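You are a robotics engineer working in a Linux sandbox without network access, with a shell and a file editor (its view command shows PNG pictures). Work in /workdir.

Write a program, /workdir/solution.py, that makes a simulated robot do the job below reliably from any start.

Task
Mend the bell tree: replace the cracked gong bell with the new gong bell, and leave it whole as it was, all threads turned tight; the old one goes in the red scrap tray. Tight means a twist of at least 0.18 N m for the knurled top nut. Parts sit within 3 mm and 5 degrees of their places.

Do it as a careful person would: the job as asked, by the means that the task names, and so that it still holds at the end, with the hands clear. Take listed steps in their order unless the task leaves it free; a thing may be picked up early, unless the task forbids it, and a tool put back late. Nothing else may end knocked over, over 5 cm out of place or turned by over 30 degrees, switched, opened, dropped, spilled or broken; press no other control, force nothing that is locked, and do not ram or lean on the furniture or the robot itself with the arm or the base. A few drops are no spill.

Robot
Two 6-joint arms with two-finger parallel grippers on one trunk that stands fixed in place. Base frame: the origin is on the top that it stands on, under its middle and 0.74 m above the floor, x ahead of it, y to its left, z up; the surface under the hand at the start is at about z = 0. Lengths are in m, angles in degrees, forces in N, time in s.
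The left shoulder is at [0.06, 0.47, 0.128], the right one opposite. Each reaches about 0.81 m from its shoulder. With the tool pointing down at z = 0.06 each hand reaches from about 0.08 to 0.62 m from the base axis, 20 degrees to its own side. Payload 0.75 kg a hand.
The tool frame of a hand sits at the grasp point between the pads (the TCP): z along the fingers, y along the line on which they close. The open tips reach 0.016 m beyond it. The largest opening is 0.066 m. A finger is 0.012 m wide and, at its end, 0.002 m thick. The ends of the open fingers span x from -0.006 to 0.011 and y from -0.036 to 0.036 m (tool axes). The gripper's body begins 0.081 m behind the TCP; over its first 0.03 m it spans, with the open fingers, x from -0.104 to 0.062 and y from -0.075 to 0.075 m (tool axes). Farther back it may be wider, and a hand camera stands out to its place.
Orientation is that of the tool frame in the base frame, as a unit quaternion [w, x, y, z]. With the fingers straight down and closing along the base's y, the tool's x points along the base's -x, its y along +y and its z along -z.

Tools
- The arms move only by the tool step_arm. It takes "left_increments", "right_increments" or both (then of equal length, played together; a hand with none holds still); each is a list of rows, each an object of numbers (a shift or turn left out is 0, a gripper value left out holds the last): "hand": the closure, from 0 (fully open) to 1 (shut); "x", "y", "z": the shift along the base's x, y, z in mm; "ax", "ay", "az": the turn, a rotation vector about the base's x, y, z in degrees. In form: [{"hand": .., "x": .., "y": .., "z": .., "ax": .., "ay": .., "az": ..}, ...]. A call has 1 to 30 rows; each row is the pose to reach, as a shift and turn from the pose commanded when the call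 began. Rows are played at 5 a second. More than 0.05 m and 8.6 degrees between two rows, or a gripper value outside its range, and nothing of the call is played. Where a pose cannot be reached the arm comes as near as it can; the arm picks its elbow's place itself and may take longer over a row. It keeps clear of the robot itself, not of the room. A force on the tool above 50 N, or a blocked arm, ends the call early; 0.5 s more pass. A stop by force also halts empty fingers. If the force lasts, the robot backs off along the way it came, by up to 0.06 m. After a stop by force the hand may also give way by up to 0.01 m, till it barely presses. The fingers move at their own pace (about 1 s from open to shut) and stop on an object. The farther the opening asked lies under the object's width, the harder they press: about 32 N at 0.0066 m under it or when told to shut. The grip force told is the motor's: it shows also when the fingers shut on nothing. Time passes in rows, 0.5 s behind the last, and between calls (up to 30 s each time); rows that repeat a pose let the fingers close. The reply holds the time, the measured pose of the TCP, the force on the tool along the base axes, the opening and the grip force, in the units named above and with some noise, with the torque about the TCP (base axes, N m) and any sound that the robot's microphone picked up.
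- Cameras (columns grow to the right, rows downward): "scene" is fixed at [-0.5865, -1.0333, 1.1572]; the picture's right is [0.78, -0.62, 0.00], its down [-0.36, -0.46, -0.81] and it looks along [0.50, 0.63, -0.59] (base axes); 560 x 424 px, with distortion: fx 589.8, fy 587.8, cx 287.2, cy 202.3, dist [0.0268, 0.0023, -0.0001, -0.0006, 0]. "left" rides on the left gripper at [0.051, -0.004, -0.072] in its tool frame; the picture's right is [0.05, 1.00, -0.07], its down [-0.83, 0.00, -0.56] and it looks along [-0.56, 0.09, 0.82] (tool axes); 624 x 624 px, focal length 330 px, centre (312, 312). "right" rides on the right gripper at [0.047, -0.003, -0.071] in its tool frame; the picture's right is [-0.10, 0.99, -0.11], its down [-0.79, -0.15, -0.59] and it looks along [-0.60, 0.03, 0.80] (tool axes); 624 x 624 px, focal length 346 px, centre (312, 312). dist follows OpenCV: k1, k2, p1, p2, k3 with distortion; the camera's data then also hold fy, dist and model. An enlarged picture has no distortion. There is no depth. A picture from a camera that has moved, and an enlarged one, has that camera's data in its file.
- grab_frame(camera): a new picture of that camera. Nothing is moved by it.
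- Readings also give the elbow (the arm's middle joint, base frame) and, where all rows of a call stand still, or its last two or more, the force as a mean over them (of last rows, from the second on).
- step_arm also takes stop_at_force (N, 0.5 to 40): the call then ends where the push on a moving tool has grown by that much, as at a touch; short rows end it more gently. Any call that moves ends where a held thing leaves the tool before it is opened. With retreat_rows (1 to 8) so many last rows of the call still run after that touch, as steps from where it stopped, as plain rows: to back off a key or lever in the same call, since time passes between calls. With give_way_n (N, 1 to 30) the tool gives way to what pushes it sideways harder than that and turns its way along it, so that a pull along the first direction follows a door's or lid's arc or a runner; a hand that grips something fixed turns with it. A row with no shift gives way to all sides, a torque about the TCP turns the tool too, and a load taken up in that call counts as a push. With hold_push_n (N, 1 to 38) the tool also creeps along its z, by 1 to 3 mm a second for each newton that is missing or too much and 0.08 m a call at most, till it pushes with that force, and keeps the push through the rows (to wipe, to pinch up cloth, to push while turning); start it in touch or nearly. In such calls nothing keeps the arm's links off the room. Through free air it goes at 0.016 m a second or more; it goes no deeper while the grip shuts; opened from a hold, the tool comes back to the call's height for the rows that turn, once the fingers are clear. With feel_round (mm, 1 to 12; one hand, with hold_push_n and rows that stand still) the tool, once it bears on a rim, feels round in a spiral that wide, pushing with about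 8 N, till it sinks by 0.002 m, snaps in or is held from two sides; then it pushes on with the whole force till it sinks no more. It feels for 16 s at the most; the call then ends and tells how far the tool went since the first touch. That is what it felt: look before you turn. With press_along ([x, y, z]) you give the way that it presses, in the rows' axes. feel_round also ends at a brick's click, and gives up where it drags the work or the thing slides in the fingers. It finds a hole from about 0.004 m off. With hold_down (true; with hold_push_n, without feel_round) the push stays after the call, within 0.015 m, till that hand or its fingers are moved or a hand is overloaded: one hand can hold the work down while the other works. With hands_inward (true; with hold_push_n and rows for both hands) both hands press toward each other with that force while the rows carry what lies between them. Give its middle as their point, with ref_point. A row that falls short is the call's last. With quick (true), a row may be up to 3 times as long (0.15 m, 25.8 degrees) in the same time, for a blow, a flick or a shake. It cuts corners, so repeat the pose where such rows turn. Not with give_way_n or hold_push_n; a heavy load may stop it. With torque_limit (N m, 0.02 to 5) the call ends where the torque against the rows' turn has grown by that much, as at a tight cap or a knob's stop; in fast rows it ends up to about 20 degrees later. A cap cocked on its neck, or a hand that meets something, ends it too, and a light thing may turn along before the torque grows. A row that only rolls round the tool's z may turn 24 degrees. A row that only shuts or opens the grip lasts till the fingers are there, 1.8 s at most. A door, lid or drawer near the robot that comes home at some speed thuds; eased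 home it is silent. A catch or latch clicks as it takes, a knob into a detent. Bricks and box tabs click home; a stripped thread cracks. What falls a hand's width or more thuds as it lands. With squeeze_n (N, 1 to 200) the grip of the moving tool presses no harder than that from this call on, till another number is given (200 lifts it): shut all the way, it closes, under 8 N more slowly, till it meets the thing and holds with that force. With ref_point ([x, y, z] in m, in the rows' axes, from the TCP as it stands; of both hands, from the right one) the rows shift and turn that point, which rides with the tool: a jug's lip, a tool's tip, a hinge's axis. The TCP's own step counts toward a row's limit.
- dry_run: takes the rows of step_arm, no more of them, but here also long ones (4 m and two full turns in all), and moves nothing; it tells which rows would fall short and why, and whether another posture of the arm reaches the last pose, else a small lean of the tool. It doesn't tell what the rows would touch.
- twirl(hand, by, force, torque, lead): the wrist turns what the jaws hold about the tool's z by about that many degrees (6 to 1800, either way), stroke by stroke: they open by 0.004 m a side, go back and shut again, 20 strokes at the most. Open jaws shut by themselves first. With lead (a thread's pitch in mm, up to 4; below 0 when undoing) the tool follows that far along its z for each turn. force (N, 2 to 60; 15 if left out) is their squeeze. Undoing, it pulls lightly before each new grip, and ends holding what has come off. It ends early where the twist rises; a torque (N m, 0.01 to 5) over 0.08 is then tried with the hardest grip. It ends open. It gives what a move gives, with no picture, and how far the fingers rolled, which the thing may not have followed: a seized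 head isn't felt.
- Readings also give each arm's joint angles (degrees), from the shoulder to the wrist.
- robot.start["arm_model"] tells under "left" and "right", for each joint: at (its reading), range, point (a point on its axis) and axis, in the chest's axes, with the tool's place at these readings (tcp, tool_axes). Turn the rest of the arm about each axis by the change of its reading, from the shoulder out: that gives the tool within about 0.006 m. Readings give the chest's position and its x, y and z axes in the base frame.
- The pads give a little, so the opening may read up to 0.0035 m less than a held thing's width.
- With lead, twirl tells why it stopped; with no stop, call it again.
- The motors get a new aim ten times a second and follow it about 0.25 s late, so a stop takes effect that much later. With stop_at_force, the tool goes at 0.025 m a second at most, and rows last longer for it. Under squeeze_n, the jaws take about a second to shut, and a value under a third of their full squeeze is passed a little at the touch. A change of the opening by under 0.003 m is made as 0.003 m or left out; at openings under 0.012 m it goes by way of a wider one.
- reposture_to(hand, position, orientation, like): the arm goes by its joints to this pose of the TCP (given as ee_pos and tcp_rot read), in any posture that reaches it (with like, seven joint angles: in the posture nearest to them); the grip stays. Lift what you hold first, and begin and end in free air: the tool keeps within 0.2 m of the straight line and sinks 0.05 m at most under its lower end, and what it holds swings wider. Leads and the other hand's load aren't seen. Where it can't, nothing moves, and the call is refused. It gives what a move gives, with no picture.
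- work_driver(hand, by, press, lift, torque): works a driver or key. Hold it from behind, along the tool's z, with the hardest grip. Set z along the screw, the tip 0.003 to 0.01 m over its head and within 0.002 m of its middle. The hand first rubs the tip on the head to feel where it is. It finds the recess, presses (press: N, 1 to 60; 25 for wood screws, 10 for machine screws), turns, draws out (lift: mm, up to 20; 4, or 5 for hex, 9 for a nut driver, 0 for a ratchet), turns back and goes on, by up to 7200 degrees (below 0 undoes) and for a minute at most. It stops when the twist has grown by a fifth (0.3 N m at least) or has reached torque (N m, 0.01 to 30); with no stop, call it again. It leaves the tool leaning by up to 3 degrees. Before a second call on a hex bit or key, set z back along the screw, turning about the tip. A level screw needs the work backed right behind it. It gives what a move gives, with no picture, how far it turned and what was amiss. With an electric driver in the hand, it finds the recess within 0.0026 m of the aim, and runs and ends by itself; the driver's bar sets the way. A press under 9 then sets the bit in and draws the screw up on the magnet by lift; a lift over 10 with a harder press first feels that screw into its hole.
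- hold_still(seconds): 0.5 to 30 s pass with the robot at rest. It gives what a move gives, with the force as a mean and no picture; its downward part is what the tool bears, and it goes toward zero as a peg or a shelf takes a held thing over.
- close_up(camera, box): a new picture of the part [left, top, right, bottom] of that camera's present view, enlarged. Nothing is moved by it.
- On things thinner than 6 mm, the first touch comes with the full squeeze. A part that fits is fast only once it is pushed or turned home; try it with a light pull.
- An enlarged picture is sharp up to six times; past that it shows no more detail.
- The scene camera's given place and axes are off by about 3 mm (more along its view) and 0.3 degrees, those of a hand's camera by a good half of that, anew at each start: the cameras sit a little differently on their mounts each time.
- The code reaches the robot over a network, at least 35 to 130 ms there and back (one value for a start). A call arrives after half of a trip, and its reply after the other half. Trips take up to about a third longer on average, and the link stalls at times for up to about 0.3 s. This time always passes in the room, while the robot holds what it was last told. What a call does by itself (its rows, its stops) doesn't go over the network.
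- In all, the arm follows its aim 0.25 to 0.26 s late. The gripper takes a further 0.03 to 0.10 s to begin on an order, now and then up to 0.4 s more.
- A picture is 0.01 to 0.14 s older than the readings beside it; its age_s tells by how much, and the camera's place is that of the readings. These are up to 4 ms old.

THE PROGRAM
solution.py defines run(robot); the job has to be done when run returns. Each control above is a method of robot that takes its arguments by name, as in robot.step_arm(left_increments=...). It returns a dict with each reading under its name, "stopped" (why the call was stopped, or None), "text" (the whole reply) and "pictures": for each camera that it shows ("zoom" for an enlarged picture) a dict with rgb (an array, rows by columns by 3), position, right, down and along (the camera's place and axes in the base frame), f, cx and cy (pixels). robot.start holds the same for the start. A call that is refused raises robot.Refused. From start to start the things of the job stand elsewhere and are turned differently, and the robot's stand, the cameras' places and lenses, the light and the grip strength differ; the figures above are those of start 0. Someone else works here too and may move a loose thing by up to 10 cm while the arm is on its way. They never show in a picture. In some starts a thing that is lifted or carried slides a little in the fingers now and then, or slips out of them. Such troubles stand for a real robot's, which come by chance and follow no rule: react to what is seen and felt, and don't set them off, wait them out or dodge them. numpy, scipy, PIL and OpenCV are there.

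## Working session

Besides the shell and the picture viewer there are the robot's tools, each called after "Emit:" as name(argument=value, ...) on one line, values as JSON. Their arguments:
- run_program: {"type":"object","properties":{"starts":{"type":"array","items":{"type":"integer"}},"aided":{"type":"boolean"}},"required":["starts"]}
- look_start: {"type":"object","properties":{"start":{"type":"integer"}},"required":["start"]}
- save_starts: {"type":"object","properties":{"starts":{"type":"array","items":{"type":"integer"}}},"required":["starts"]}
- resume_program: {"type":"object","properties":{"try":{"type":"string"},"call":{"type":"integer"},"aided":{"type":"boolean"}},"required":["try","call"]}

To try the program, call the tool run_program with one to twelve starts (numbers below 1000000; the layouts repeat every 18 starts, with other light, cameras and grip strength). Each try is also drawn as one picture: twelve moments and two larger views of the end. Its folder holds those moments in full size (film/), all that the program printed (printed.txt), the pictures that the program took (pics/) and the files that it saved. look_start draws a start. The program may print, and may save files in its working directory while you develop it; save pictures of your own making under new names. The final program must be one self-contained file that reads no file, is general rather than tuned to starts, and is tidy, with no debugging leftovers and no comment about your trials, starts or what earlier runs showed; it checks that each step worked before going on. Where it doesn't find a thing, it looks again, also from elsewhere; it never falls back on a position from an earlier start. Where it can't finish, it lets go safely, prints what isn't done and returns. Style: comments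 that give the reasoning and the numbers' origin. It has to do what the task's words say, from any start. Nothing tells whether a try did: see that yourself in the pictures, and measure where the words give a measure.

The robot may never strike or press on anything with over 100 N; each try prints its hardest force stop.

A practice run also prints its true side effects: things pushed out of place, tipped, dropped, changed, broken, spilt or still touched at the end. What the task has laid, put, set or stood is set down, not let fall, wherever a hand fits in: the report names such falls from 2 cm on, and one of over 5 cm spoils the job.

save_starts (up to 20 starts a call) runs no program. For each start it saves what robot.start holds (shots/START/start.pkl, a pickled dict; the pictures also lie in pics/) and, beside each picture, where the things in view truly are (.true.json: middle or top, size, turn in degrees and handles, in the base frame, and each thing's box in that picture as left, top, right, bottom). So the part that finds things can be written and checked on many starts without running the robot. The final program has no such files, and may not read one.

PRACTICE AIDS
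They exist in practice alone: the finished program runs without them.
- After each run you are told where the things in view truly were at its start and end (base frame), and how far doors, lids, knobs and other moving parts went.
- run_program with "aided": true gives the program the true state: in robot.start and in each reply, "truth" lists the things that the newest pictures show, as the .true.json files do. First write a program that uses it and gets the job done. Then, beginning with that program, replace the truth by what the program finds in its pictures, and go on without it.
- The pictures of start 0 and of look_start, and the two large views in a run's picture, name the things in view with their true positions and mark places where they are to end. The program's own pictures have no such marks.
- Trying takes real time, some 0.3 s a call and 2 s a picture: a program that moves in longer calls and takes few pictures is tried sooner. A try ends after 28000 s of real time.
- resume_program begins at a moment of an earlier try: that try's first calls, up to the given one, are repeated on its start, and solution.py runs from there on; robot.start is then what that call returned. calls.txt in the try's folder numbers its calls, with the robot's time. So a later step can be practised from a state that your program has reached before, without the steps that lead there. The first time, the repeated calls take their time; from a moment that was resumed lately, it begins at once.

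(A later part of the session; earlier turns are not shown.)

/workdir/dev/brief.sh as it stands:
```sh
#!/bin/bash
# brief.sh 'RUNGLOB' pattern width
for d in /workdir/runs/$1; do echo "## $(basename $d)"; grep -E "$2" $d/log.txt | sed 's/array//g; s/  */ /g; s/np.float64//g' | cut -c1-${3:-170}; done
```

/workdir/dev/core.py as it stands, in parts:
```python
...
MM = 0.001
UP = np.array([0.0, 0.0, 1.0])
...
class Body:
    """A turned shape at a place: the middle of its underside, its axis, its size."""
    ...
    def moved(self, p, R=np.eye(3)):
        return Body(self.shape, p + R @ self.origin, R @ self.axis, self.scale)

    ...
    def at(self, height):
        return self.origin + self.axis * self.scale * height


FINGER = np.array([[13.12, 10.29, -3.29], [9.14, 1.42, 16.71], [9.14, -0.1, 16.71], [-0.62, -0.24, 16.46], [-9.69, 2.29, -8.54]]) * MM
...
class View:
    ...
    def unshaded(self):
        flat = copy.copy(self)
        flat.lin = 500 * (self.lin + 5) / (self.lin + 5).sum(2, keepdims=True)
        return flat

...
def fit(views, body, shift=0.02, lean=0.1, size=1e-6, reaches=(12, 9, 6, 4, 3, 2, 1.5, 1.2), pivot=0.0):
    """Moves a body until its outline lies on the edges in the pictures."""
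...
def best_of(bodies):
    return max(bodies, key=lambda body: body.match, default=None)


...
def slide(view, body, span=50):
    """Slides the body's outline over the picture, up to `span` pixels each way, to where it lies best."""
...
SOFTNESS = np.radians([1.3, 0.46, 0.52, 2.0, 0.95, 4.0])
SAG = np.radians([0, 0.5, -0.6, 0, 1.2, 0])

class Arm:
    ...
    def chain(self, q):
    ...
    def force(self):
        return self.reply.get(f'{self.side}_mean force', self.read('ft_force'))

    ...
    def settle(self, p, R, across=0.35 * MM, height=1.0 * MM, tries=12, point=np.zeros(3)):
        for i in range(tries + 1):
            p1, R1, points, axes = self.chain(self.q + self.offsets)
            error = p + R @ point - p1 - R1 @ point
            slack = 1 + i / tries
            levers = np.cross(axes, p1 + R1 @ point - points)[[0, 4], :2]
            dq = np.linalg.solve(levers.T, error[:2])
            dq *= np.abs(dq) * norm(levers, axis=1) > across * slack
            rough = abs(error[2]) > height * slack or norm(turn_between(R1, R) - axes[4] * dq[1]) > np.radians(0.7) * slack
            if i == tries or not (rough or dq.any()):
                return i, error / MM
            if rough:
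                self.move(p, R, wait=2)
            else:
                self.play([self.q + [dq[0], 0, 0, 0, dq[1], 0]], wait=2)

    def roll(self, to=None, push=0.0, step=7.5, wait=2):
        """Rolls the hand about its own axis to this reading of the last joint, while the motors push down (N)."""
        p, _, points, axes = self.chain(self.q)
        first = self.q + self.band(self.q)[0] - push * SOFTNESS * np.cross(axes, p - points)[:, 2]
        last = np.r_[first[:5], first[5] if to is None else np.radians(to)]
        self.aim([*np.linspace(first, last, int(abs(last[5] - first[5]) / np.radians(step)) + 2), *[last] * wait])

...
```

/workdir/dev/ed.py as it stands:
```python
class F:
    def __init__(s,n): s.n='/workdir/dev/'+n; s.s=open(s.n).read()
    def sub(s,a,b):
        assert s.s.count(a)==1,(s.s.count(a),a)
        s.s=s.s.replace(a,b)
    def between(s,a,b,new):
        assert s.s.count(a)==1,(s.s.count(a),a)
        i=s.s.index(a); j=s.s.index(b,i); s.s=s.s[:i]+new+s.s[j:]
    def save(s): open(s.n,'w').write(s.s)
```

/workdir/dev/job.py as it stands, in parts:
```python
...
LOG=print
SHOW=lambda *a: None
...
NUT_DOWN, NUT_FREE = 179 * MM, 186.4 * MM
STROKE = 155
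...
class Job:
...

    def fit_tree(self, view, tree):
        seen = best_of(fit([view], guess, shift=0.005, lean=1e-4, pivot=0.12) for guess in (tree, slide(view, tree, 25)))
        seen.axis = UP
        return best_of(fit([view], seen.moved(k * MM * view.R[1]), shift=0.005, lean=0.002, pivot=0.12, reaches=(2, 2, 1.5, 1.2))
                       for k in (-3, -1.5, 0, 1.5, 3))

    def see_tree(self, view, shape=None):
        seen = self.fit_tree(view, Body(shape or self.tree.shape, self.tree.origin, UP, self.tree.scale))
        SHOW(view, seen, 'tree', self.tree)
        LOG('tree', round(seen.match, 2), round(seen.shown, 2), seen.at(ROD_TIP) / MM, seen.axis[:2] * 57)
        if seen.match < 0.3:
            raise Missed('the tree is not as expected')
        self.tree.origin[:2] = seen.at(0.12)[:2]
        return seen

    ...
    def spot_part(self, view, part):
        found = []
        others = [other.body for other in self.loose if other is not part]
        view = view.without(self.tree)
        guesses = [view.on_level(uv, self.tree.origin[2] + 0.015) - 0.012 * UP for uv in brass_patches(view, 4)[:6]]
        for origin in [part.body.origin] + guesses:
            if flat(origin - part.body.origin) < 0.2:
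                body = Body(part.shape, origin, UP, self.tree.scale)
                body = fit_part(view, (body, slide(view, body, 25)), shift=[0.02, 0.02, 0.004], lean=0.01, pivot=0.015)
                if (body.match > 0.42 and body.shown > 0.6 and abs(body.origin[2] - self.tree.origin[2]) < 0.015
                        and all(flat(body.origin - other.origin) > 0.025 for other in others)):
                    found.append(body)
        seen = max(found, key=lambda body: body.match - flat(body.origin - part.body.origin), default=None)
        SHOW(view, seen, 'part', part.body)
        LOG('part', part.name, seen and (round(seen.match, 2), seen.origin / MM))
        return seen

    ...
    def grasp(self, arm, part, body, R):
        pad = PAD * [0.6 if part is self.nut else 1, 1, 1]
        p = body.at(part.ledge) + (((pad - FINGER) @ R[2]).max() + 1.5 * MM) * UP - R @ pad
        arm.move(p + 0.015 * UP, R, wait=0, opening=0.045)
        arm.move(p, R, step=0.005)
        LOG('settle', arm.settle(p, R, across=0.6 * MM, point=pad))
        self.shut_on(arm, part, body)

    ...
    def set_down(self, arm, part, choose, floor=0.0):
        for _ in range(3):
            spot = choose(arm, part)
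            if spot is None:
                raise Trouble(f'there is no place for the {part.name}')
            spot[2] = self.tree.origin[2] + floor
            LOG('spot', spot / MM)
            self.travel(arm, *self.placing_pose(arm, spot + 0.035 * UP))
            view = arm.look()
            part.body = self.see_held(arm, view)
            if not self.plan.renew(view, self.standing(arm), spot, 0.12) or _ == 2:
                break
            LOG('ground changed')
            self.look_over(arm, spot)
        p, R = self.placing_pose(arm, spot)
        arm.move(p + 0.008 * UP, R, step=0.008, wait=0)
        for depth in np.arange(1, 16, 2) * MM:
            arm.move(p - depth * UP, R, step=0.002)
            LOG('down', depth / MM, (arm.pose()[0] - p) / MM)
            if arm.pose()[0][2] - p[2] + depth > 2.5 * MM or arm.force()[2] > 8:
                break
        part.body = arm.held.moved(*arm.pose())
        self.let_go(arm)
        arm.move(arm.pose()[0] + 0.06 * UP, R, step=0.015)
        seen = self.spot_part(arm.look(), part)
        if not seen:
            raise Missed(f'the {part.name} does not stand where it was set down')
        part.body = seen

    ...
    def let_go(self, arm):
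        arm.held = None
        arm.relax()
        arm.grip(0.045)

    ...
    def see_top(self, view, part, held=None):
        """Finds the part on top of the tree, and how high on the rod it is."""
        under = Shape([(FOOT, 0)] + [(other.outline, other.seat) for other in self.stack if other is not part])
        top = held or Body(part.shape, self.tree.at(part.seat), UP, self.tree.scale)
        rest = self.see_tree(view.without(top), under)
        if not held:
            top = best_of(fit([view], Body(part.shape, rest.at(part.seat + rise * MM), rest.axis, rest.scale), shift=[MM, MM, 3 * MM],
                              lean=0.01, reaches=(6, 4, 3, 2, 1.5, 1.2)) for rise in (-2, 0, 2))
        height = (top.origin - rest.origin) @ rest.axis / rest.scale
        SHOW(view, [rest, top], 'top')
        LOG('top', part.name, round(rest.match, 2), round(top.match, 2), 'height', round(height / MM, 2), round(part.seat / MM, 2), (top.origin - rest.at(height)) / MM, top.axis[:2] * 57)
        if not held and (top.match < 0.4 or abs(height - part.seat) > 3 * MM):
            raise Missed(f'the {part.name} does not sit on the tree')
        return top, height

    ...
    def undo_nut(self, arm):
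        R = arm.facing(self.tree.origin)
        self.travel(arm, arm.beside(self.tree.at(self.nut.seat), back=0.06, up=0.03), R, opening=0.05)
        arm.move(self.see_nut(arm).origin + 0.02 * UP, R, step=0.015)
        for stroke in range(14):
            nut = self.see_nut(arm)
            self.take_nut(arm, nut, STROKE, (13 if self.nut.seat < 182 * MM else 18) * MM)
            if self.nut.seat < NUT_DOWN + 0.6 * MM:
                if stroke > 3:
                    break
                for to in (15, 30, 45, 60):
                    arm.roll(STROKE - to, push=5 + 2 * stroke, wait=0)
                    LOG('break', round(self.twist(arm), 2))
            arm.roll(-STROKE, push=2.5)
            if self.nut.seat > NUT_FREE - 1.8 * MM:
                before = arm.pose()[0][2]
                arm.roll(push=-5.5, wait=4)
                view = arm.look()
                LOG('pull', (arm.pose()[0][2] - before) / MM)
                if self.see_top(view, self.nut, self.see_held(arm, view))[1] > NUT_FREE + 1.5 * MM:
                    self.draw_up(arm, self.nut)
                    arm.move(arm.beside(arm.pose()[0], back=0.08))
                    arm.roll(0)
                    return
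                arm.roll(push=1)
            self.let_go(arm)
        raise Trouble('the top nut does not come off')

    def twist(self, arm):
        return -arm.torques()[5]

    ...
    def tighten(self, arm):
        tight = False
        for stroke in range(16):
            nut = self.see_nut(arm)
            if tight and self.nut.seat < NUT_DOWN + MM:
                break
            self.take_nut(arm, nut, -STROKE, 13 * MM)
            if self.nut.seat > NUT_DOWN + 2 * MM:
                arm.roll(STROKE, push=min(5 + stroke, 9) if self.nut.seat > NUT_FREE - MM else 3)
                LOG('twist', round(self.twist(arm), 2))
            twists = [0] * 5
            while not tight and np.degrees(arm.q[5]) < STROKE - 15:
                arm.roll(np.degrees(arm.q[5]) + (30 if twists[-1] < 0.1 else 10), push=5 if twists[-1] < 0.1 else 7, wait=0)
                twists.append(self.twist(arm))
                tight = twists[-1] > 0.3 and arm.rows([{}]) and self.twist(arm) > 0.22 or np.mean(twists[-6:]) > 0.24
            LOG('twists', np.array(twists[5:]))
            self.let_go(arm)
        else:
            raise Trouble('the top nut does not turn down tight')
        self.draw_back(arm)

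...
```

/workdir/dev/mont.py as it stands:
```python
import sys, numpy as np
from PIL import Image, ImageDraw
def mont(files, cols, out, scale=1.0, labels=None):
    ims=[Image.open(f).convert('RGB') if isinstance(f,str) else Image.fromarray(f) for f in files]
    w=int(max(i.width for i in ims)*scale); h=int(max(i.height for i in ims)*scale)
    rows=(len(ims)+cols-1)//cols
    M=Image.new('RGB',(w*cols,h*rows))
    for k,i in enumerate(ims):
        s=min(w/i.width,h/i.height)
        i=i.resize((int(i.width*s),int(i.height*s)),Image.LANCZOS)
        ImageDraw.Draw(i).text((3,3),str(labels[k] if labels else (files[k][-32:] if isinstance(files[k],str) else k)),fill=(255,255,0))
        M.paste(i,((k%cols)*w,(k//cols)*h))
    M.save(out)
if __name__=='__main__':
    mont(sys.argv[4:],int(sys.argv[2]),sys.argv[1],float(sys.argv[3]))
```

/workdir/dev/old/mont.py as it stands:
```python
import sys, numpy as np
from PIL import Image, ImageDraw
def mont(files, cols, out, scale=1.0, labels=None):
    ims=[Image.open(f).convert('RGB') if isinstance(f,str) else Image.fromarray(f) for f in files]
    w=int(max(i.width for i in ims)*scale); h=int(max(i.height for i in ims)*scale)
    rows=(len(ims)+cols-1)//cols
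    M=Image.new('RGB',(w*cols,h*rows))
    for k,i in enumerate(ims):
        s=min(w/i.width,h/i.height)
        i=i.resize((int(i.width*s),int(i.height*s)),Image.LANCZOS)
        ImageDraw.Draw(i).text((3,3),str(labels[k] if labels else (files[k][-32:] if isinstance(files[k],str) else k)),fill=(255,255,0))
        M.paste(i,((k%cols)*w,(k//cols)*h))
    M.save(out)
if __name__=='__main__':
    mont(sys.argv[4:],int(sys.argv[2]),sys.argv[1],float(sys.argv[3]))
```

```bash
cd /workdir/dev; python3 - <<'E'
from ed import F
c=F('core.py')
c.sub("""            p1, R1, points, axes = self.chain(self.q + self.offsets)
            error = p + R @ point""","""            p1, R1, points, axes = self.chain(self.q + self.offsets)
            if self.force()[2] > TOUCH:
                p = np.r_[p[:2], max(p[2], p1[2] + 1.5 * MM)]
            error = p + R @ point""")
c.sub("SAG = np","TOUCH = 8\nSAG = np")
c.save()
j=F('job.py')
j.between("    def fit_tree(","        SHOW(view, seen, 'tree'",'''    def see_tree(self, view, shape=None):
        tree = Body(shape or self.tree.shape, self.tree.origin, UP, self.tree.scale)
        guesses = [tree, tree.moved((slide(view, tree, 25).at(0.12) - tree.origin) * [1, 1, 0])]
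        guesses = [fit([first], guess, shift=[0.005, 0.005, 1e-5], lean=1e-5, pivot=0.12, reaches=(12, 9, 6, 4, 3))
                   for guess in guesses for first in (view, view.unshaded())]
        seen = best_of(fit([view], guess, shift=0.005, lean=0.002, pivot=0.12, reaches=(2, 2, 1.5, 1.2)) for guess in guesses)
""".replace('"""','')'''.split('"""')[0])
j.sub("arm.force()[2] > 8","arm.force()[2] > TOUCH")
j.sub("if not held and (top.match < 0.4 or abs(height - part.seat) > 3 * MM):","""low, high = (NUT_DOWN, NUT_FREE) if part is self.nut else (part.seat, part.seat)
        if not held and (top.match < 0.4 or not low - 4 * MM < height < high + 4 * MM):""")
j.sub("shift=[0.02, 0.02, 0.004], lean=0.01, pivot=0.015)","shift=[0.02, 0.02, 1e-5 if part is self.nut else 0.004], lean=0.01, pivot=0.015)")
j.between("                for to in (15, 30, 45, 60):","            arm.roll(-STROKE, push=2.5)","                arm.roll(STROKE - 40, push=5 + 2 * stroke, wait=0)\n")
j.between("            twists = [0] * 5","            self.let_go(arm)\n        else:",'''            twists = [0] * 5
            while not tight and np.degrees(arm.q[5]) < STROKE - 15:
                arm.roll(np.degrees(arm.q[5]) + (30 if twists[-1] < 0.1 else 10), push=4 if twists[-1] < 0.1 else 6, wait=0)
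                twists.append(self.twist(arm))
                tight = np.mean(twists[-2:]) > 0.37 or np.mean(twists[-6:]) > 0.26
            LOG('twists', np.array(twists[5:]))
''')
j.sub("""        p = body.at(part.ledge) + (((pad - FINGER) @ R[2]).max() + 1.5 * MM) * UP - R @ pad""",
"""        p = body.at(part.ledge) + (((pad - FINGER) @ R[2]).max() + (2.5 if part is self.nut else 1.5) * MM) * UP - R @ pad""")
j.save()
E
grep -n -A8 'def see_tree' job.py | cut -c1-150; python3 -c "import job"
```

```text
113:    def see_tree(self, view, shape=None):
114-        tree = Body(shape or self.tree.shape, self.tree.origin, UP, self.tree.scale)
115-        guesses = [tree, tree.moved((slide(view, tree, 25).at(0.12) - tree.origin) * [1, 1, 0])]
116-        guesses = [fit([first], guess, shift=[0.005, 0.005, 1e-5], lean=1e-5, pivot=0.12, reaches=(12, 9, 6, 4, 3))
117-                   for guess in guesses for first in (view, view.unshaded())]
118-        seen = best_of(fit([view], guess, shift=0.005, lean=0.002, pivot=0.12, reaches=(2, 2, 1.5, 1.2)) for guess in guesses)
119-        SHOW(view, seen, 'tree', self.tree)
120-        LOG('tree', round(seen.match, 2), round(seen.shown, 2), seen.at(ROD_TIP) / MM, seen.axis[:2] * 57)
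121-        if seen.match < 0.3:
```

Emit:
run_program(starts=[20,25,26,27,28,30,31,32,33,34,35,36], aided=true)

```text
start 20: the program ran to its end; ended at 992 s after 491 calls; force stops 0; side effects: none; picture: runs/026_start20/film.png
truly, at the start (base frame, m): bell tree foot middle [0.274, 0.007, 0.086], turned -89.0 degrees; largest gong bell middle [0.274, 0.007, 0.045], turned -89.0 degrees; large gong bell middle [0.274, 0.007, 0.073], turned -89.0 degrees; new gong bell middle [0.291, -0.208, 0.013], turned -89.0 degrees; small gong bell middle [0.274, 0.007, 0.128], turned -89.0 degrees; smallest gong bell middle [0.274, 0.007, 0.155], turned -89.0 degrees; knurled top nut middle [0.274, 0.007, 0.192], turned -89.0 degrees; cracked gong bell middle [0.274, 0.007, 0.1], turned -89.0 degrees; red scrap tray top [0.258, 0.199, -0.004], turned -107.0 degrees; red scrap tray middle [0.258, 0.199, -0.002], turned -107.0 degrees; yellow t-shirt middle [0.529, -0.49, 0.026], its own corners (two of the hem, then the upper outer ends) [[0.516, -0.412, -0.005], [0.532, -0.483, -0.005], [0.436, -0.549, -0.005], [0.6, -0.427, -0.005]], the middle of its top edge [0.515, -0.576, -0.001], 21% lying open; clothes basket middle [0.519, -0.488, 0.028], turned -174.0 degrees; spares tray middle [0.275, -0.215, -0.002], turned -103.0 degrees
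truly, at the end (base frame, m): bell tree foot middle [0.267, 0.013, 0.086], turned -94.0 degrees; largest gong bell middle [0.267, 0.013, 0.045], turned -96.0 degrees; large gong bell middle [0.267, 0.013, 0.073], turned -96.0 degrees; new gong bell middle [0.266, 0.013, 0.1], turned -90.0 degrees; small gong bell middle [0.267, 0.014, 0.127], turned -98.0 degrees; smallest gong bell middle [0.267, 0.013, 0.155], turned -99.0 degrees; knurled top nut middle [0.267, 0.013, 0.191], turned -50.0 degrees; cracked gong bell middle [0.258, 0.193, 0.013], turned -73.0 degrees; red scrap tray top [0.258, 0.199, -0.004], turned -107.0 degrees; yellow t-shirt middle [0.529, -0.49, 0.026], its own corners (two of the hem, then the upper outer ends) [[0.516, -0.412, -0.005], [0.532, -0.483, -0.005], [0.436, -0.549, -0.005], [0.6, -0.427, -0.005]], the middle of its top edge [0.515, -0.576, -0.001], 21% lying open; spares tray middle [0.275, -0.215, -0.002], turned -103.0 degrees; clothes basket middle [0.519, -0.488, 0.028], turned -174.0 degrees; red scrap tray middle [0.258, 0.199, -0.002], turned -107.0 degrees

start 25: the program ran to its end; ended at 916 s after 460 calls; force stops 0; side effects: none; picture: runs/026_start25/film.png
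truly, at the start (base frame, m): bell tree foot middle [0.246, -0.093, 0.082], turned -97.0 degrees; largest gong bell middle [0.246, -0.093, 0.043], turned -97.0 degrees; large gong bell middle [0.246, -0.093, 0.069], turned -97.0 degrees; new gong bell middle [0.237, -0.308, 0.013], turned -97.0 degrees; small gong bell middle [0.246, -0.093, 0.121], turned -97.0 degrees; smallest gong bell middle [0.246, -0.093, 0.147], turned -97.0 degrees; knurled top nut middle [0.246, -0.093, 0.181], turned -97.0 degrees; cracked gong bell middle [0.246, -0.093, 0.095], turned -97.0 degrees; red scrap tray top [0.209, 0.156, -0.003], turned -82.0 degrees; spares tray middle [0.256, -0.34, -0.001], turned -91.0 degrees; leaflet middle [0.526, -0.124, 0.123], turned -76.0 degrees; yellow t-shirt middle [0.49, -0.584, 0.026], its own corners (two of the hem, then the upper outer ends) [[0.479, -0.506, -0.004], [0.493, -0.577, -0.004], [0.396, -0.641, -0.004], [0.563, -0.523, -0.004]], the middle of its top edge [0.475, -0.669, 0.0], 20% lying open
truly, at the end (base frame, m): bell tree foot middle [0.247, -0.107, 0.082], turned -107.0 degrees; largest gong bell middle [0.247, -0.108, 0.043], turned -107.0 degrees; large gong bell middle [0.247, -0.108, 0.069], turned -107.0 degrees; new gong bell middle [0.247, -0.108, 0.095], turned -92.0 degrees; small gong bell middle [0.248, -0.108, 0.121], turned -108.0 degrees; smallest gong bell middle [0.247, -0.108, 0.147], turned -107.0 degrees; knurled top nut middle [0.247, -0.107, 0.181], turned -29.0 degrees; cracked gong bell middle [0.211, 0.152, 0.013], turned -84.0 degrees; red scrap tray top [0.209, 0.156, -0.003], turned -82.0 degrees; spares tray middle [0.256, -0.34, -0.001], turned -91.0 degrees; yellow t-shirt middle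 [0.49, -0.584, 0.026], its own corners (two of the hem, then the upper outer ends) [[0.479, -0.506, -0.004], [0.493, -0.577, -0.004], [0.396, -0.641, -0.004], [0.563, -0.523, -0.004]], the middle of its top edge [0.475, -0.669, 0.0], 20% lying open; clothes basket middle [0.481, -0.582, 0.029], turned -175.0 degrees; red scrap tray middle [0.209, 0.156, -0.001], turned -82.0 degrees

start 26: the program ran to its end; ended at 896 s after 452 calls; force stops 0; side effects: none; picture: runs/026_start26/film.png
truly, at the start (base frame, m): bell tree foot middle [0.224, -0.003, 0.098], turned -108.0 degrees; largest gong bell middle [0.224, -0.003, 0.056], turned -108.0 degrees; large gong bell middle [0.224, -0.003, 0.084], turned -108.0 degrees; new gong bell middle [0.17, -0.212, 0.023], turned -108.0 degrees; small gong bell middle [0.224, -0.003, 0.14], turned -108.0 degrees; smallest gong bell middle [0.224, -0.003, 0.168], turned -108.0 degrees; knurled top nut middle [0.224, -0.003, 0.206], turned -108.0 degrees; cracked gong bell middle [0.224, -0.003, 0.112], turned -108.0 degrees; red scrap tray top [0.291, 0.212, 0.005], turned -107.0 degrees; yellow t-shirt middle [0.31, -0.541, 0.034], its own corners (two of the hem, then the upper outer ends) [[0.325, -0.462, 0.005], [0.312, -0.534, 0.005], [0.201, -0.565, 0.004], [0.398, -0.506, 0.004]], the middle of its top edge [0.265, -0.617, 0.009], 21% lying open; clothes basket middle [0.302, -0.535, 0.04], turned 166.0 degrees; red scrap tray middle [0.291, 0.212, 0.007], turned -107.0 degrees; leaflet middle [0.542, -0.014, 0.132], turned -106.0 degrees; spares tray middle [0.179, -0.251, 0.007], turned -150.0 degrees
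truly, at the end (base frame, m): bell tree foot middle [0.228, -0.01, 0.098], turned -115.0 degrees; largest gong bell middle [0.228, -0.01, 0.056], turned -115.0 degrees; large gong bell middle [0.228, -0.01, 0.084], turned -115.0 degrees; new gong bell middle [0.227, -0.01, 0.112], turned -112.0 degrees; small gong bell middle [0.227, -0.01, 0.14], turned -116.0 degrees; smallest gong bell middle [0.227, -0.01, 0.168], turned -118.0 degrees; knurled top nut middle [0.228, -0.01, 0.206], turned 53.0 degrees; cracked gong bell middle [0.293, 0.213, 0.023], turned -85.0 degrees; red scrap tray top [0.291, 0.212, 0.005], turned -107.0 degrees; yellow t-shirt middle [0.31, -0.541, 0.034], its own corners (two of the hem, then the upper outer ends) [[0.325, -0.462, 0.005], [0.312, -0.534, 0.005], [0.201, -0.565, 0.004], [0.398, -0.506, 0.004]], the middle of its top edge [0.265, -0.617, 0.009], 21% lying open; clothes basket middle [0.302, -0.535, 0.04], turned 166.0 degrees; spares tray middle [0.179, -0.251, 0.007], turned -150.0 degrees; red scrap tray middle [0.291, 0.212, 0.007], turned -107.0 degrees

start 27: the program ran to its end; ended at 993 s after 500 calls; force stops 0; side effects: none; picture: runs/026_start27/film.png
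truly, at the start (base frame, m): bell tree foot middle [0.288, -0.081, 0.093], turned -91.0 degrees; largest gong bell middle [0.288, -0.081, 0.052], turned -91.0 degrees; large gong bell middle [0.288, -0.081, 0.079], turned -91.0 degrees; new gong bell middle [0.3, -0.296, 0.021], turned -91.0 degrees; small gong bell middle [0.288, -0.081, 0.133], turned -91.0 degrees; smallest gong bell middle [0.288, -0.081, 0.161], turned -91.0 degrees; knurled top nut middle [0.288, -0.081, 0.197], turned -91.0 degrees; cracked gong bell middle [0.288, -0.081, 0.106], turned -91.0 degrees; red scrap tray top [0.239, 0.189, 0.004], turned -87.0 degrees; red scrap tray middle [0.239, 0.189, 0.006], turned -87.0 degrees; spares tray middle [0.34, -0.298, 0.006], turned -53.0 degrees; leaflet middle [0.554, -0.076, 0.13], turned -81.0 degrees
truly, at the end (base frame, m): bell tree foot middle [0.287, -0.084, 0.093], turned -91.0 degrees; largest gong bell middle [0.287, -0.084, 0.052], turned -92.0 degrees; large gong bell middle [0.287, -0.084, 0.079], turned -92.0 degrees; new gong bell middle [0.287, -0.084, 0.106], turned -71.0 degrees; small gong bell middle [0.287, -0.084, 0.133], turned -89.0 degrees; smallest gong bell middle [0.287, -0.084, 0.16], turned -88.0 degrees; knurled top nut middle [0.287, -0.084, 0.197], turned 7.0 degrees; cracked gong bell middle [0.243, 0.187, 0.021], turned -79.0 degrees; red scrap tray top [0.239, 0.189, 0.004], turned -87.0 degrees; spares tray middle [0.34, -0.299, 0.006], turned -53.0 degrees; red scrap tray middle [0.239, 0.189, 0.006], turned -87.0 degrees; yellow t-shirt middle [0.553, -0.499, 0.034], its own corners (two of the hem, then the upper outer ends) [[0.535, -0.422, 0.003], [0.556, -0.492, 0.003], [0.465, -0.565, 0.003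], [0.619, -0.432, 0.003]], the middle of its top edge [0.547, -0.585, 0.007], 20% lying open; clothes basket middle [0.544, -0.498, 0.038], turned -170.0 degrees
the small bell does not sit on the tree

start 28: the program ran to its end; ended at 878 s after 427 calls; force stops 0; side effects: none; picture: runs/026_start28/film.png
truly, at the start (base frame, m): bell tree foot middle [0.236, -0.08, 0.094], turned -100.0 degrees; largest gong bell middle [0.236, -0.08, 0.052], turned -100.0 degrees; large gong bell middle [0.236, -0.08, 0.08], turned -100.0 degrees; new gong bell middle [0.215, -0.295, 0.02], turned -100.0 degrees; small gong bell middle [0.236, -0.08, 0.136], turned -100.0 degrees; smallest gong bell middle [0.236, -0.08, 0.163], turned -100.0 degrees; knurled top nut middle [0.236, -0.08, 0.201], turned -100.0 degrees; cracked gong bell middle [0.236, -0.08, 0.108], turned -100.0 degrees; red scrap tray top [0.304, 0.206, 0.002], turned -138.0 degrees; red scrap tray middle [0.304, 0.206, 0.004], turned -138.0 degrees; spares tray middle [0.182, -0.264, 0.004], turned -113.0 degrees; leaflet middle [0.573, 0.0, 0.129], turned -108.0 degrees
truly, at the end (base frame, m): bell tree foot middle [0.232, -0.088, 0.094], turned -100.0 degrees; largest gong bell middle [0.232, -0.088, 0.052], turned -101.0 degrees; large gong bell middle [0.232, -0.088, 0.08], turned -101.0 degrees; new gong bell middle [0.231, -0.089, 0.108], turned -90.0 degrees; small gong bell middle [0.231, -0.088, 0.135], turned -104.0 degrees; smallest gong bell middle [0.231, -0.088, 0.163], turned -104.0 degrees; knurled top nut middle [0.232, -0.088, 0.2], turned 75.0 degrees; cracked gong bell middle [0.311, 0.209, 0.02], turned -66.0 degrees; red scrap tray top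 [0.306, 0.204, 0.002], turned -138.0 degrees; yellow t-shirt middle [0.376, -0.564, 0.032], its own corners (two of the hem, then the upper outer ends) [[0.386, -0.485, 0.001], [0.381, -0.558, 0.001], [0.27, -0.595, 0.001], [0.461, -0.524, 0.001]], the middle of its top edge [0.338, -0.642, 0.005], 21% lying open; clothes basket middle [0.367, -0.559, 0.034], turned 170.0 degrees; spares tray middle [0.182, -0.264, 0.004], turned -113.0 degrees; red scrap tray middle [0.306, 0.204, 0.004], turned -138.0 degrees
the small bell is not where it was

start 30: the program ran to its end; ended at 925 s after 453 calls; force stops 0; side effects: none; picture: runs/026_start30/film.png
truly, at the start (base frame, m): bell tree foot middle [0.295, -0.047, 0.085], turned -108.0 degrees; largest gong bell middle [0.295, -0.047, 0.045], turned -108.0 degrees; large gong bell middle [0.295, -0.047, 0.072], turned -108.0 degrees; new gong bell middle [0.243, -0.256, 0.014], turned -108.0 degrees; small gong bell middle [0.295, -0.047, 0.124], turned -108.0 degrees; smallest gong bell middle [0.295, -0.047, 0.151], turned -108.0 degrees; knurled top nut middle [0.295, -0.047, 0.186], turned -108.0 degrees; cracked gong bell middle [0.295, -0.047, 0.098], turned -108.0 degrees; red scrap tray top [0.321, 0.195, -0.002], turned -108.0 degrees; red scrap tray middle [0.321, 0.195, 0.0], turned -108.0 degrees; spares tray middle [0.212, -0.274, 0.0], turned -90.0 degrees; leaflet middle [0.578, 0.102, 0.125], turned -93.0 degrees
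truly, at the end (base frame, m): bell tree foot middle [0.278, -0.064, 0.085], turned -99.0 degrees; largest gong bell middle [0.278, -0.064, 0.045], turned -100.0 degrees; large gong bell middle [0.278, -0.064, 0.072], turned -100.0 degrees; new gong bell middle [0.278, -0.064, 0.098], turned -109.0 degrees; small gong bell middle [0.278, -0.064, 0.124], turned -100.0 degrees; smallest gong bell middle [0.278, -0.064, 0.151], turned -98.0 degrees; knurled top nut middle [0.278, -0.064, 0.186], turned -132.0 degrees; cracked gong bell middle [0.322, 0.192, 0.014], turned -65.0 degrees; red scrap tray top [0.321, 0.195, -0.002], turned -108.0 degrees; yellow t-shirt middle [0.432, -0.538, 0.028], its own corners (two of the hem, then the upper outer ends) [[0.436, -0.458, -0.003], [0.437, -0.531, -0.003], [0.33, -0.577, -0.003], [0.514, -0.491, -0.003]], the middle of its top edge [0.401, -0.619, 0.001], 21% lying open; clothes basket middle [0.423, -0.534, 0.032], turned 174.0 degrees; spares tray middle [0.212, -0.274, 0.0], turned -90.0 degrees; red scrap tray middle [0.321, 0.195, 0.0], turned -108.0 degrees

start 31: the program ran to its end; ended at 985 s after 479 calls; force stops 0; side effects: none; picture: runs/026_start31/film.png
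truly, at the start (base frame, m): bell tree foot middle [0.272, -0.091, 0.096], turned -91.0 degrees; largest gong bell middle [0.272, -0.091, 0.055], turned -91.0 degrees; large gong bell middle [0.272, -0.091, 0.083], turned -91.0 degrees; new gong bell middle [0.283, -0.307, 0.023], turned -91.0 degrees; small gong bell middle [0.272, -0.091, 0.138], turned -91.0 degrees; smallest gong bell middle [0.272, -0.091, 0.166], turned -91.0 degrees; knurled top nut middle [0.272, -0.091, 0.203], turned -91.0 degrees; cracked gong bell middle [0.272, -0.091, 0.11], turned -91.0 degrees; red scrap tray top [0.261, 0.167, 0.005], turned -96.0 degrees; spares tray middle [0.271, -0.306, 0.007], turned -91.0 degrees; leaflet middle [0.539, -0.129, 0.132], turned -87.0 degrees; red scrap tray middle [0.261, 0.167, 0.007], turned -96.0 degrees
truly, at the end (base frame, m): bell tree foot middle [0.274, -0.1, 0.096], turned -98.0 degrees; largest gong bell middle [0.273, -0.1, 0.055], turned -98.0 degrees; large gong bell middle [0.273, -0.1, 0.083], turned -99.0 degrees; new gong bell middle [0.273, -0.1, 0.11], turned -75.0 degrees; small gong bell middle [0.273, -0.1, 0.138], turned -98.0 degrees; smallest gong bell middle [0.273, -0.1, 0.166], turned -97.0 degrees; knurled top nut middle [0.274, -0.1, 0.203], turned -112.0 degrees; cracked gong bell middle [0.262, 0.163, 0.023], turned -78.0 degrees; red scrap tray top [0.261, 0.167, 0.005], turned -96.0 degrees; spares tray middle [0.271, -0.306, 0.007], turned -91.0 degrees; yellow t-shirt middle [0.462, -0.604, 0.036], its own corners (two of the hem, then the upper outer ends) [[0.458, -0.525, 0.005], [0.466, -0.598, 0.005], [0.363, -0.653, 0.005], [0.54, -0.551, 0.005]], the middle of its top edge [0.438, -0.688, 0.009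], 20% lying open; clothes basket middle [0.453, -0.601, 0.042], turned 179.0 degrees; red scrap tray middle [0.261, 0.167, 0.007], turned -96.0 degrees

start 32: the program ran to its end; ended at 885 s after 438 calls; force stops 0; side effects: none; picture: runs/026_start32/film.png
truly, at the start (base frame, m): bell tree foot middle [0.249, -0.046, 0.092], turned -115.0 degrees; largest gong bell middle [0.249, -0.046, 0.053], turned -115.0 degrees; large gong bell middle [0.249, -0.046, 0.079], turned -115.0 degrees; new gong bell middle [0.17, -0.247, 0.022], turned -115.0 degrees; small gong bell middle [0.249, -0.046, 0.132], turned -115.0 degrees; smallest gong bell middle [0.249, -0.046, 0.159], turned -115.0 degrees; knurled top nut middle [0.249, -0.046, 0.194], turned -115.0 degrees; cracked gong bell middle [0.249, -0.046, 0.106], turned -115.0 degrees; red scrap tray top [0.226, 0.178, 0.005], turned -102.0 degrees; red scrap tray middle [0.226, 0.178, 0.007], turned -102.0 degrees; leaflet middle [0.504, -0.008, 0.132], turned -91.0 degrees; spares tray middle [0.179, -0.296, 0.007], turned -109.0 degrees
truly, at the end (base frame, m): bell tree foot middle [0.242, -0.068, 0.092], turned -111.0 degrees; largest gong bell middle [0.242, -0.068, 0.053], turned -112.0 degrees; large gong bell middle [0.242, -0.068, 0.079], turned -112.0 degrees; new gong bell middle [0.241, -0.068, 0.106], turned -125.0 degrees; small gong bell middle [0.241, -0.068, 0.132], turned -119.0 degrees; smallest gong bell middle [0.242, -0.068, 0.159], turned -122.0 degrees; knurled top nut middle [0.242, -0.068, 0.194], turned -37.0 degrees; cracked gong bell middle [0.227, 0.184, 0.022], turned -88.0 degrees; red scrap tray top [0.226, 0.178, 0.005], turned -102.0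 degrees; yellow t-shirt middle [0.369, -0.586, 0.035], its own corners (two of the hem, then the upper outer ends) [[0.372, -0.506, 0.005], [0.374, -0.579, 0.005], [0.267, -0.626, 0.004], [0.451, -0.538, 0.004]], the middle of its top edge [0.339, -0.667, 0.008], 21% lying open; clothes basket middle [0.36, -0.582, 0.037], turned 175.0 degrees; spares tray middle [0.179, -0.296, 0.007], turned -109.0 degrees; red scrap tray middle [0.226, 0.178, 0.007], turned -102.0 degrees

start 33: the program ran to its end; ended at 109 s after 45 calls; force stops 0; side effects: none; picture: runs/026_start33/film.png
truly, at the start (base frame, m): bell tree foot middle [0.253, -0.103, 0.086], turned -130.0 degrees; largest gong bell middle [0.253, -0.103, 0.047], turned -130.0 degrees; large gong bell middle [0.253, -0.103, 0.073], turned -130.0 degrees; new gong bell middle [0.289, -0.297, 0.017], turned -95.0 degrees; small gong bell middle [0.253, -0.103, 0.125], turned -130.0 degrees; smallest gong bell middle [0.253, -0.103, 0.151], turned -130.0 degrees; knurled top nut middle [0.253, -0.103, 0.186], turned -130.0 degrees; cracked gong bell middle [0.253, -0.103, 0.099], turned -130.0 degrees; red scrap tray top [0.272, 0.143, 0.0], turned -87.0 degrees; spares tray middle [0.273, -0.328, 0.002], turned -101.0 degrees; leaflet middle [0.602, -0.169, 0.127], turned -93.0 degrees
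truly, at the end (base frame, m): bell tree foot middle [0.253, -0.103, 0.086], turned -130.0 degrees; largest gong bell middle [0.253, -0.103, 0.047], turned -130.0 degrees; large gong bell middle [0.253, -0.103, 0.073], turned -130.0 degrees; new gong bell middle [0.289, -0.297, 0.017], turned -95.0 degrees; small gong bell middle [0.253, -0.103, 0.125], turned -130.0 degrees; smallest gong bell middle [0.253, -0.103, 0.151], turned -130.0 degrees; knurled top nut middle [0.253, -0.103, 0.186], turned -130.0 degrees; cracked gong bell middle [0.253, -0.103, 0.099], turned -130.0 degrees; red scrap tray top [0.272, 0.143, 0.0], turned -87.0 degrees; red scrap tray middle [0.272, 0.143, 0.002], turned -87.0 degrees
File "/workdir/dev/job.py", line 111, in find_tree
    raise Trouble('the bell tree is not to be seen')
core.Trouble: the bell tree is not to be seen

start 34: the program ran to its end; ended at 967 s after 477 calls; force stops 0; side effects: none; picture: runs/026_start34/film.png
truly, at the start (base frame, m): bell tree foot middle [0.285, -0.023, 0.09], turned -97.0 degrees; largest gong bell middle [0.285, -0.023, 0.049], turned -97.0 degrees; large gong bell middle [0.285, -0.023, 0.077], turned -97.0 degrees; new gong bell middle [0.272, -0.238, 0.016], turned -97.0 degrees; small gong bell middle [0.285, -0.023, 0.132], turned -97.0 degrees; smallest gong bell middle [0.285, -0.023, 0.159], turned -97.0 degrees; knurled top nut middle [0.285, -0.023, 0.196], turned -97.0 degrees; cracked gong bell middle [0.285, -0.023, 0.104], turned -97.0 degrees; red scrap tray top [0.319, 0.201, -0.001], turned -140.0 degrees; red scrap tray middle [0.319, 0.201, 0.001], turned -140.0 degrees; spares tray middle [0.246, -0.264, 0.001], turned -69.0 degrees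; leaflet middle [0.576, -0.176, 0.126], turned -95.0 degrees
truly, at the end (base frame, m): bell tree foot middle [0.284, -0.033, 0.09], turned -102.0 degrees; largest gong bell middle [0.284, -0.033, 0.049], turned -103.0 degrees; large gong bell middle [0.284, -0.033, 0.077], turned -103.0 degrees; new gong bell middle [0.284, -0.033, 0.104], turned -92.0 degrees; small gong bell middle [0.284, -0.034, 0.132], turned -101.0 degrees; smallest gong bell middle [0.284, -0.034, 0.159], turned -103.0 degrees; knurled top nut middle [0.284, -0.033, 0.196], turned -14.0 degrees; cracked gong bell middle [0.328, 0.206, 0.016], turned -70.0 degrees; red scrap tray top [0.319, 0.201, -0.001], turned -140.0 degrees; yellow t-shirt middle [0.408, -0.555, 0.029], its own corners (two of the hem, then the upper outer ends) [[0.415, -0.476, -0.001], [0.412, -0.548, -0.001], [0.303, -0.589, -0.002], [0.492, -0.512, -0.002]], the middle of its top edge [0.373, -0.634, 0.002], 21% lying open; clothes basket middle [0.399, -0.55, 0.035], turned 171.0 degrees; spares tray middle [0.246, -0.264, 0.001], turned -69.0 degrees; red scrap tray middle [0.319, 0.201, 0.001], turned -140.0 degrees

start 35: the program ran to its end; ended at 963 s after 459 calls; force stops 0; side effects: none; picture: runs/026_start35/film.png
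truly, at the start (base frame, m): bell tree foot middle [0.224, -0.044, 0.085], turned -103.0 degrees; largest gong bell middle [0.224, -0.044, 0.045], turned -103.0 degrees; large gong bell middle [0.224, -0.044, 0.072], turned -103.0 degrees; new gong bell middle [0.19, -0.257, 0.014], turned -103.0 degrees; small gong bell middle [0.224, -0.044, 0.125], turned -103.0 degrees; smallest gong bell middle [0.224, -0.044, 0.151], turned -103.0 degrees; knurled top nut middle [0.224, -0.044, 0.187], turned -103.0 degrees; cracked gong bell middle [0.224, -0.044, 0.098], turned -103.0 degrees; red scrap tray top [0.202, 0.225, -0.003], turned -121.0 degrees; leaflet middle [0.481, -0.062, 0.124], turned -105.0 degrees; spares tray middle [0.21, -0.251, -0.001], turned -99.0 degrees; red scrap tray middle [0.202, 0.225, -0.001], turned -121.0 degrees
truly, at the end (base frame, m): bell tree foot middle [0.222, -0.075, 0.085], turned -102.0 degrees; largest gong bell middle [0.222, -0.076, 0.045], turned -102.0 degrees; large gong bell middle [0.223, -0.075, 0.072], turned -102.0 degrees; new gong bell middle [0.222, -0.076, 0.098], turned -106.0 degrees; small gong bell middle [0.222, -0.076, 0.125], turned -103.0 degrees; smallest gong bell middle [0.223, -0.076, 0.151], turned -103.0 degrees; knurled top nut middle [0.222, -0.075, 0.187], turned 159.0 degrees; cracked gong bell middle [0.201, 0.221, 0.014], turned -81.0 degrees; red scrap tray top [0.202, 0.225, -0.003], turned -121.0 degrees; yellow t-shirt middle [0.416, -0.568, 0.027], its own corners (two of the hem, then the upper outer ends) [[0.411, -0.489, -0.003], [0.419, -0.561, -0.004], [0.318, -0.618, -0.004], [0.492, -0.513, -0.004]], the middle of its top edge [0.394, -0.652, 0.0], 20% lying open; clothes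 basket middle [0.407, -0.565, 0.029], turned -179.0 degrees; spares tray middle [0.21, -0.251, -0.001], turned -99.0 degrees; red scrap tray middle [0.202, 0.225, -0.001], turned -121.0 degrees

start 36: the program ran to its end; ended at 104 s after 44 calls; force stops 0; side effects: none; picture: runs/026_start36/film.png
truly, at the start (base frame, m): bell tree foot middle [0.26, -0.071, 0.094], turned -91.0 degrees; largest gong bell middle [0.26, -0.071, 0.054], turned -91.0 degrees; large gong bell middle [0.26, -0.071, 0.081], turned -91.0 degrees; new gong bell middle [0.273, -0.287, 0.023], turned -91.0 degrees; small gong bell middle [0.26, -0.071, 0.134], turned -91.0 degrees; smallest gong bell middle [0.26, -0.071, 0.161], turned -91.0 degrees; knurled top nut middle [0.26, -0.071, 0.197], turned -91.0 degrees; cracked gong bell middle [0.26, -0.071, 0.107], turned -91.0 degrees; red scrap tray top [0.247, 0.12, 0.006], turned -108.0 degrees; spares tray middle [0.239, -0.302, 0.008], turned -98.0 degrees; leaflet middle [0.581, -0.012, 0.132], turned -94.0 degrees
truly, at the end (base frame, m): bell tree foot middle [0.26, -0.071, 0.094], turned -91.0 degrees; largest gong bell middle [0.26, -0.071, 0.054], turned -91.0 degrees; large gong bell middle [0.26, -0.071, 0.081], turned -91.0 degrees; new gong bell middle [0.273, -0.287, 0.023], turned -91.0 degrees; small gong bell middle [0.26, -0.071, 0.134], turned -91.0 degrees; smallest gong bell middle [0.26, -0.071, 0.161], turned -91.0 degrees; knurled top nut middle [0.26, -0.071, 0.197], turned -91.0 degrees; cracked gong bell middle [0.26, -0.071, 0.107], turned -91.0 degrees; red scrap tray top [0.247, 0.12, 0.006], turned -108.0 degrees; red scrap tray middle [0.247, 0.12, 0.008],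 turned -108.0 degrees; leaflet middle [0.581, -0.012, 0.132], turned -94.0 degrees
File "/workdir/dev/job.py", line 111, in find_tree
    raise Trouble('the bell tree is not to be seen')
core.Trouble: the bell tree is not to be seen
```

```bash
cd /workdir; ls runs/026_start33/v* runs/026_start36/v* | wc -l; python3 dev/mont.py /tmp/m.png 4 0.5 $(ls runs/026_start33/v*spot* | head -4) $(ls runs/026_start36/v*spot* | head -4); dev/brief.sh '026_start27' '^(top small|tree|MISS|seat|sunk)' 130 | grep -B4 -A3 MISS; dev/brief.sh '026_*' '^(twists \[.+\]|sunk.*True)' 120 | awk '/^##/{printf "\n%s ",$2;next}{printf "%s | ",$0}' | sed -E 's/( -?0\.0?[0-9]?)+ / /g'
```

```text
22
sunk small bell right 0 False [-0.31 0.51 7.82]
seat [-0.48 0.15 0.2 ]
tree 0.31 0.7 [285.12 -80.11 187.51] [-0. -0.]
top small bell 0.31 0.49 height 113.29 118.59 [-1.07 0.1 -0. ] [-0.08 -0.01]
MISSED the small bell does not sit on the tree
tree 0.37 0.81 [283.96 -82.13 186.24] [ 0.01 -0.01]
top small bell 0.37 0.61 height 118.7 118.59 [-0.63 -0.17 0. ] [ 0.07 -0.02]
tree 0.33 0.99 [283.25 -82.25 185.89] [-0.04 -0. ]

026_start20 sunk smallest bell left 3 True [-2.46 -0.21 37.56] | twists [0.03 0.08] | twists [0.32 0.33 0.21 0.12 0.45 0.47] | 
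026_start25 twists [ 0.01] | twists [0.02 0.07] | twists [0.25 0.35 0.48] | 
026_start26 sunk top nut right 0 True [-0.82 0.34 3.71] | twists [ 0.05] | twists [ 0.24 0.28 0.45 0.34] | 
026_start27 twists [ -0.03] | twists [0.01 ] | twists [0.51 0.31] | 
026_start28 twists [-0.01 0.28 0.42 0.55] | 
026_start30 twists [0.04 0.03] | twists [0.03 0.25 0.34 0.52] | 
026_start31 twists [0.04 0.04] | twists [0.07 0.19 0.28 0.42 0.53] | 
026_start32 twists [ ] | twists [0.29 0.38 0.48] | 
026_start33 
026_start34 sunk new bell right 2 True [ 1.55 0.14 62.77] | sunk small bell right 1 True [-0.52 -0.12 23.99] | twists [0.03 0.05] | twists [ 0.01] | twists [0.12 0.28 0.26 0.44 0.41] | 
026_start35 sunk smallest bell right 1 True [ 3.46 -3.19 35.81] | sunk top nut right 0 True [ 3.51 -2.87 3.94] | twists [ -0.02] | twists [0. 0.19 0.26 0.39 0.46] | 
026_start36 
```

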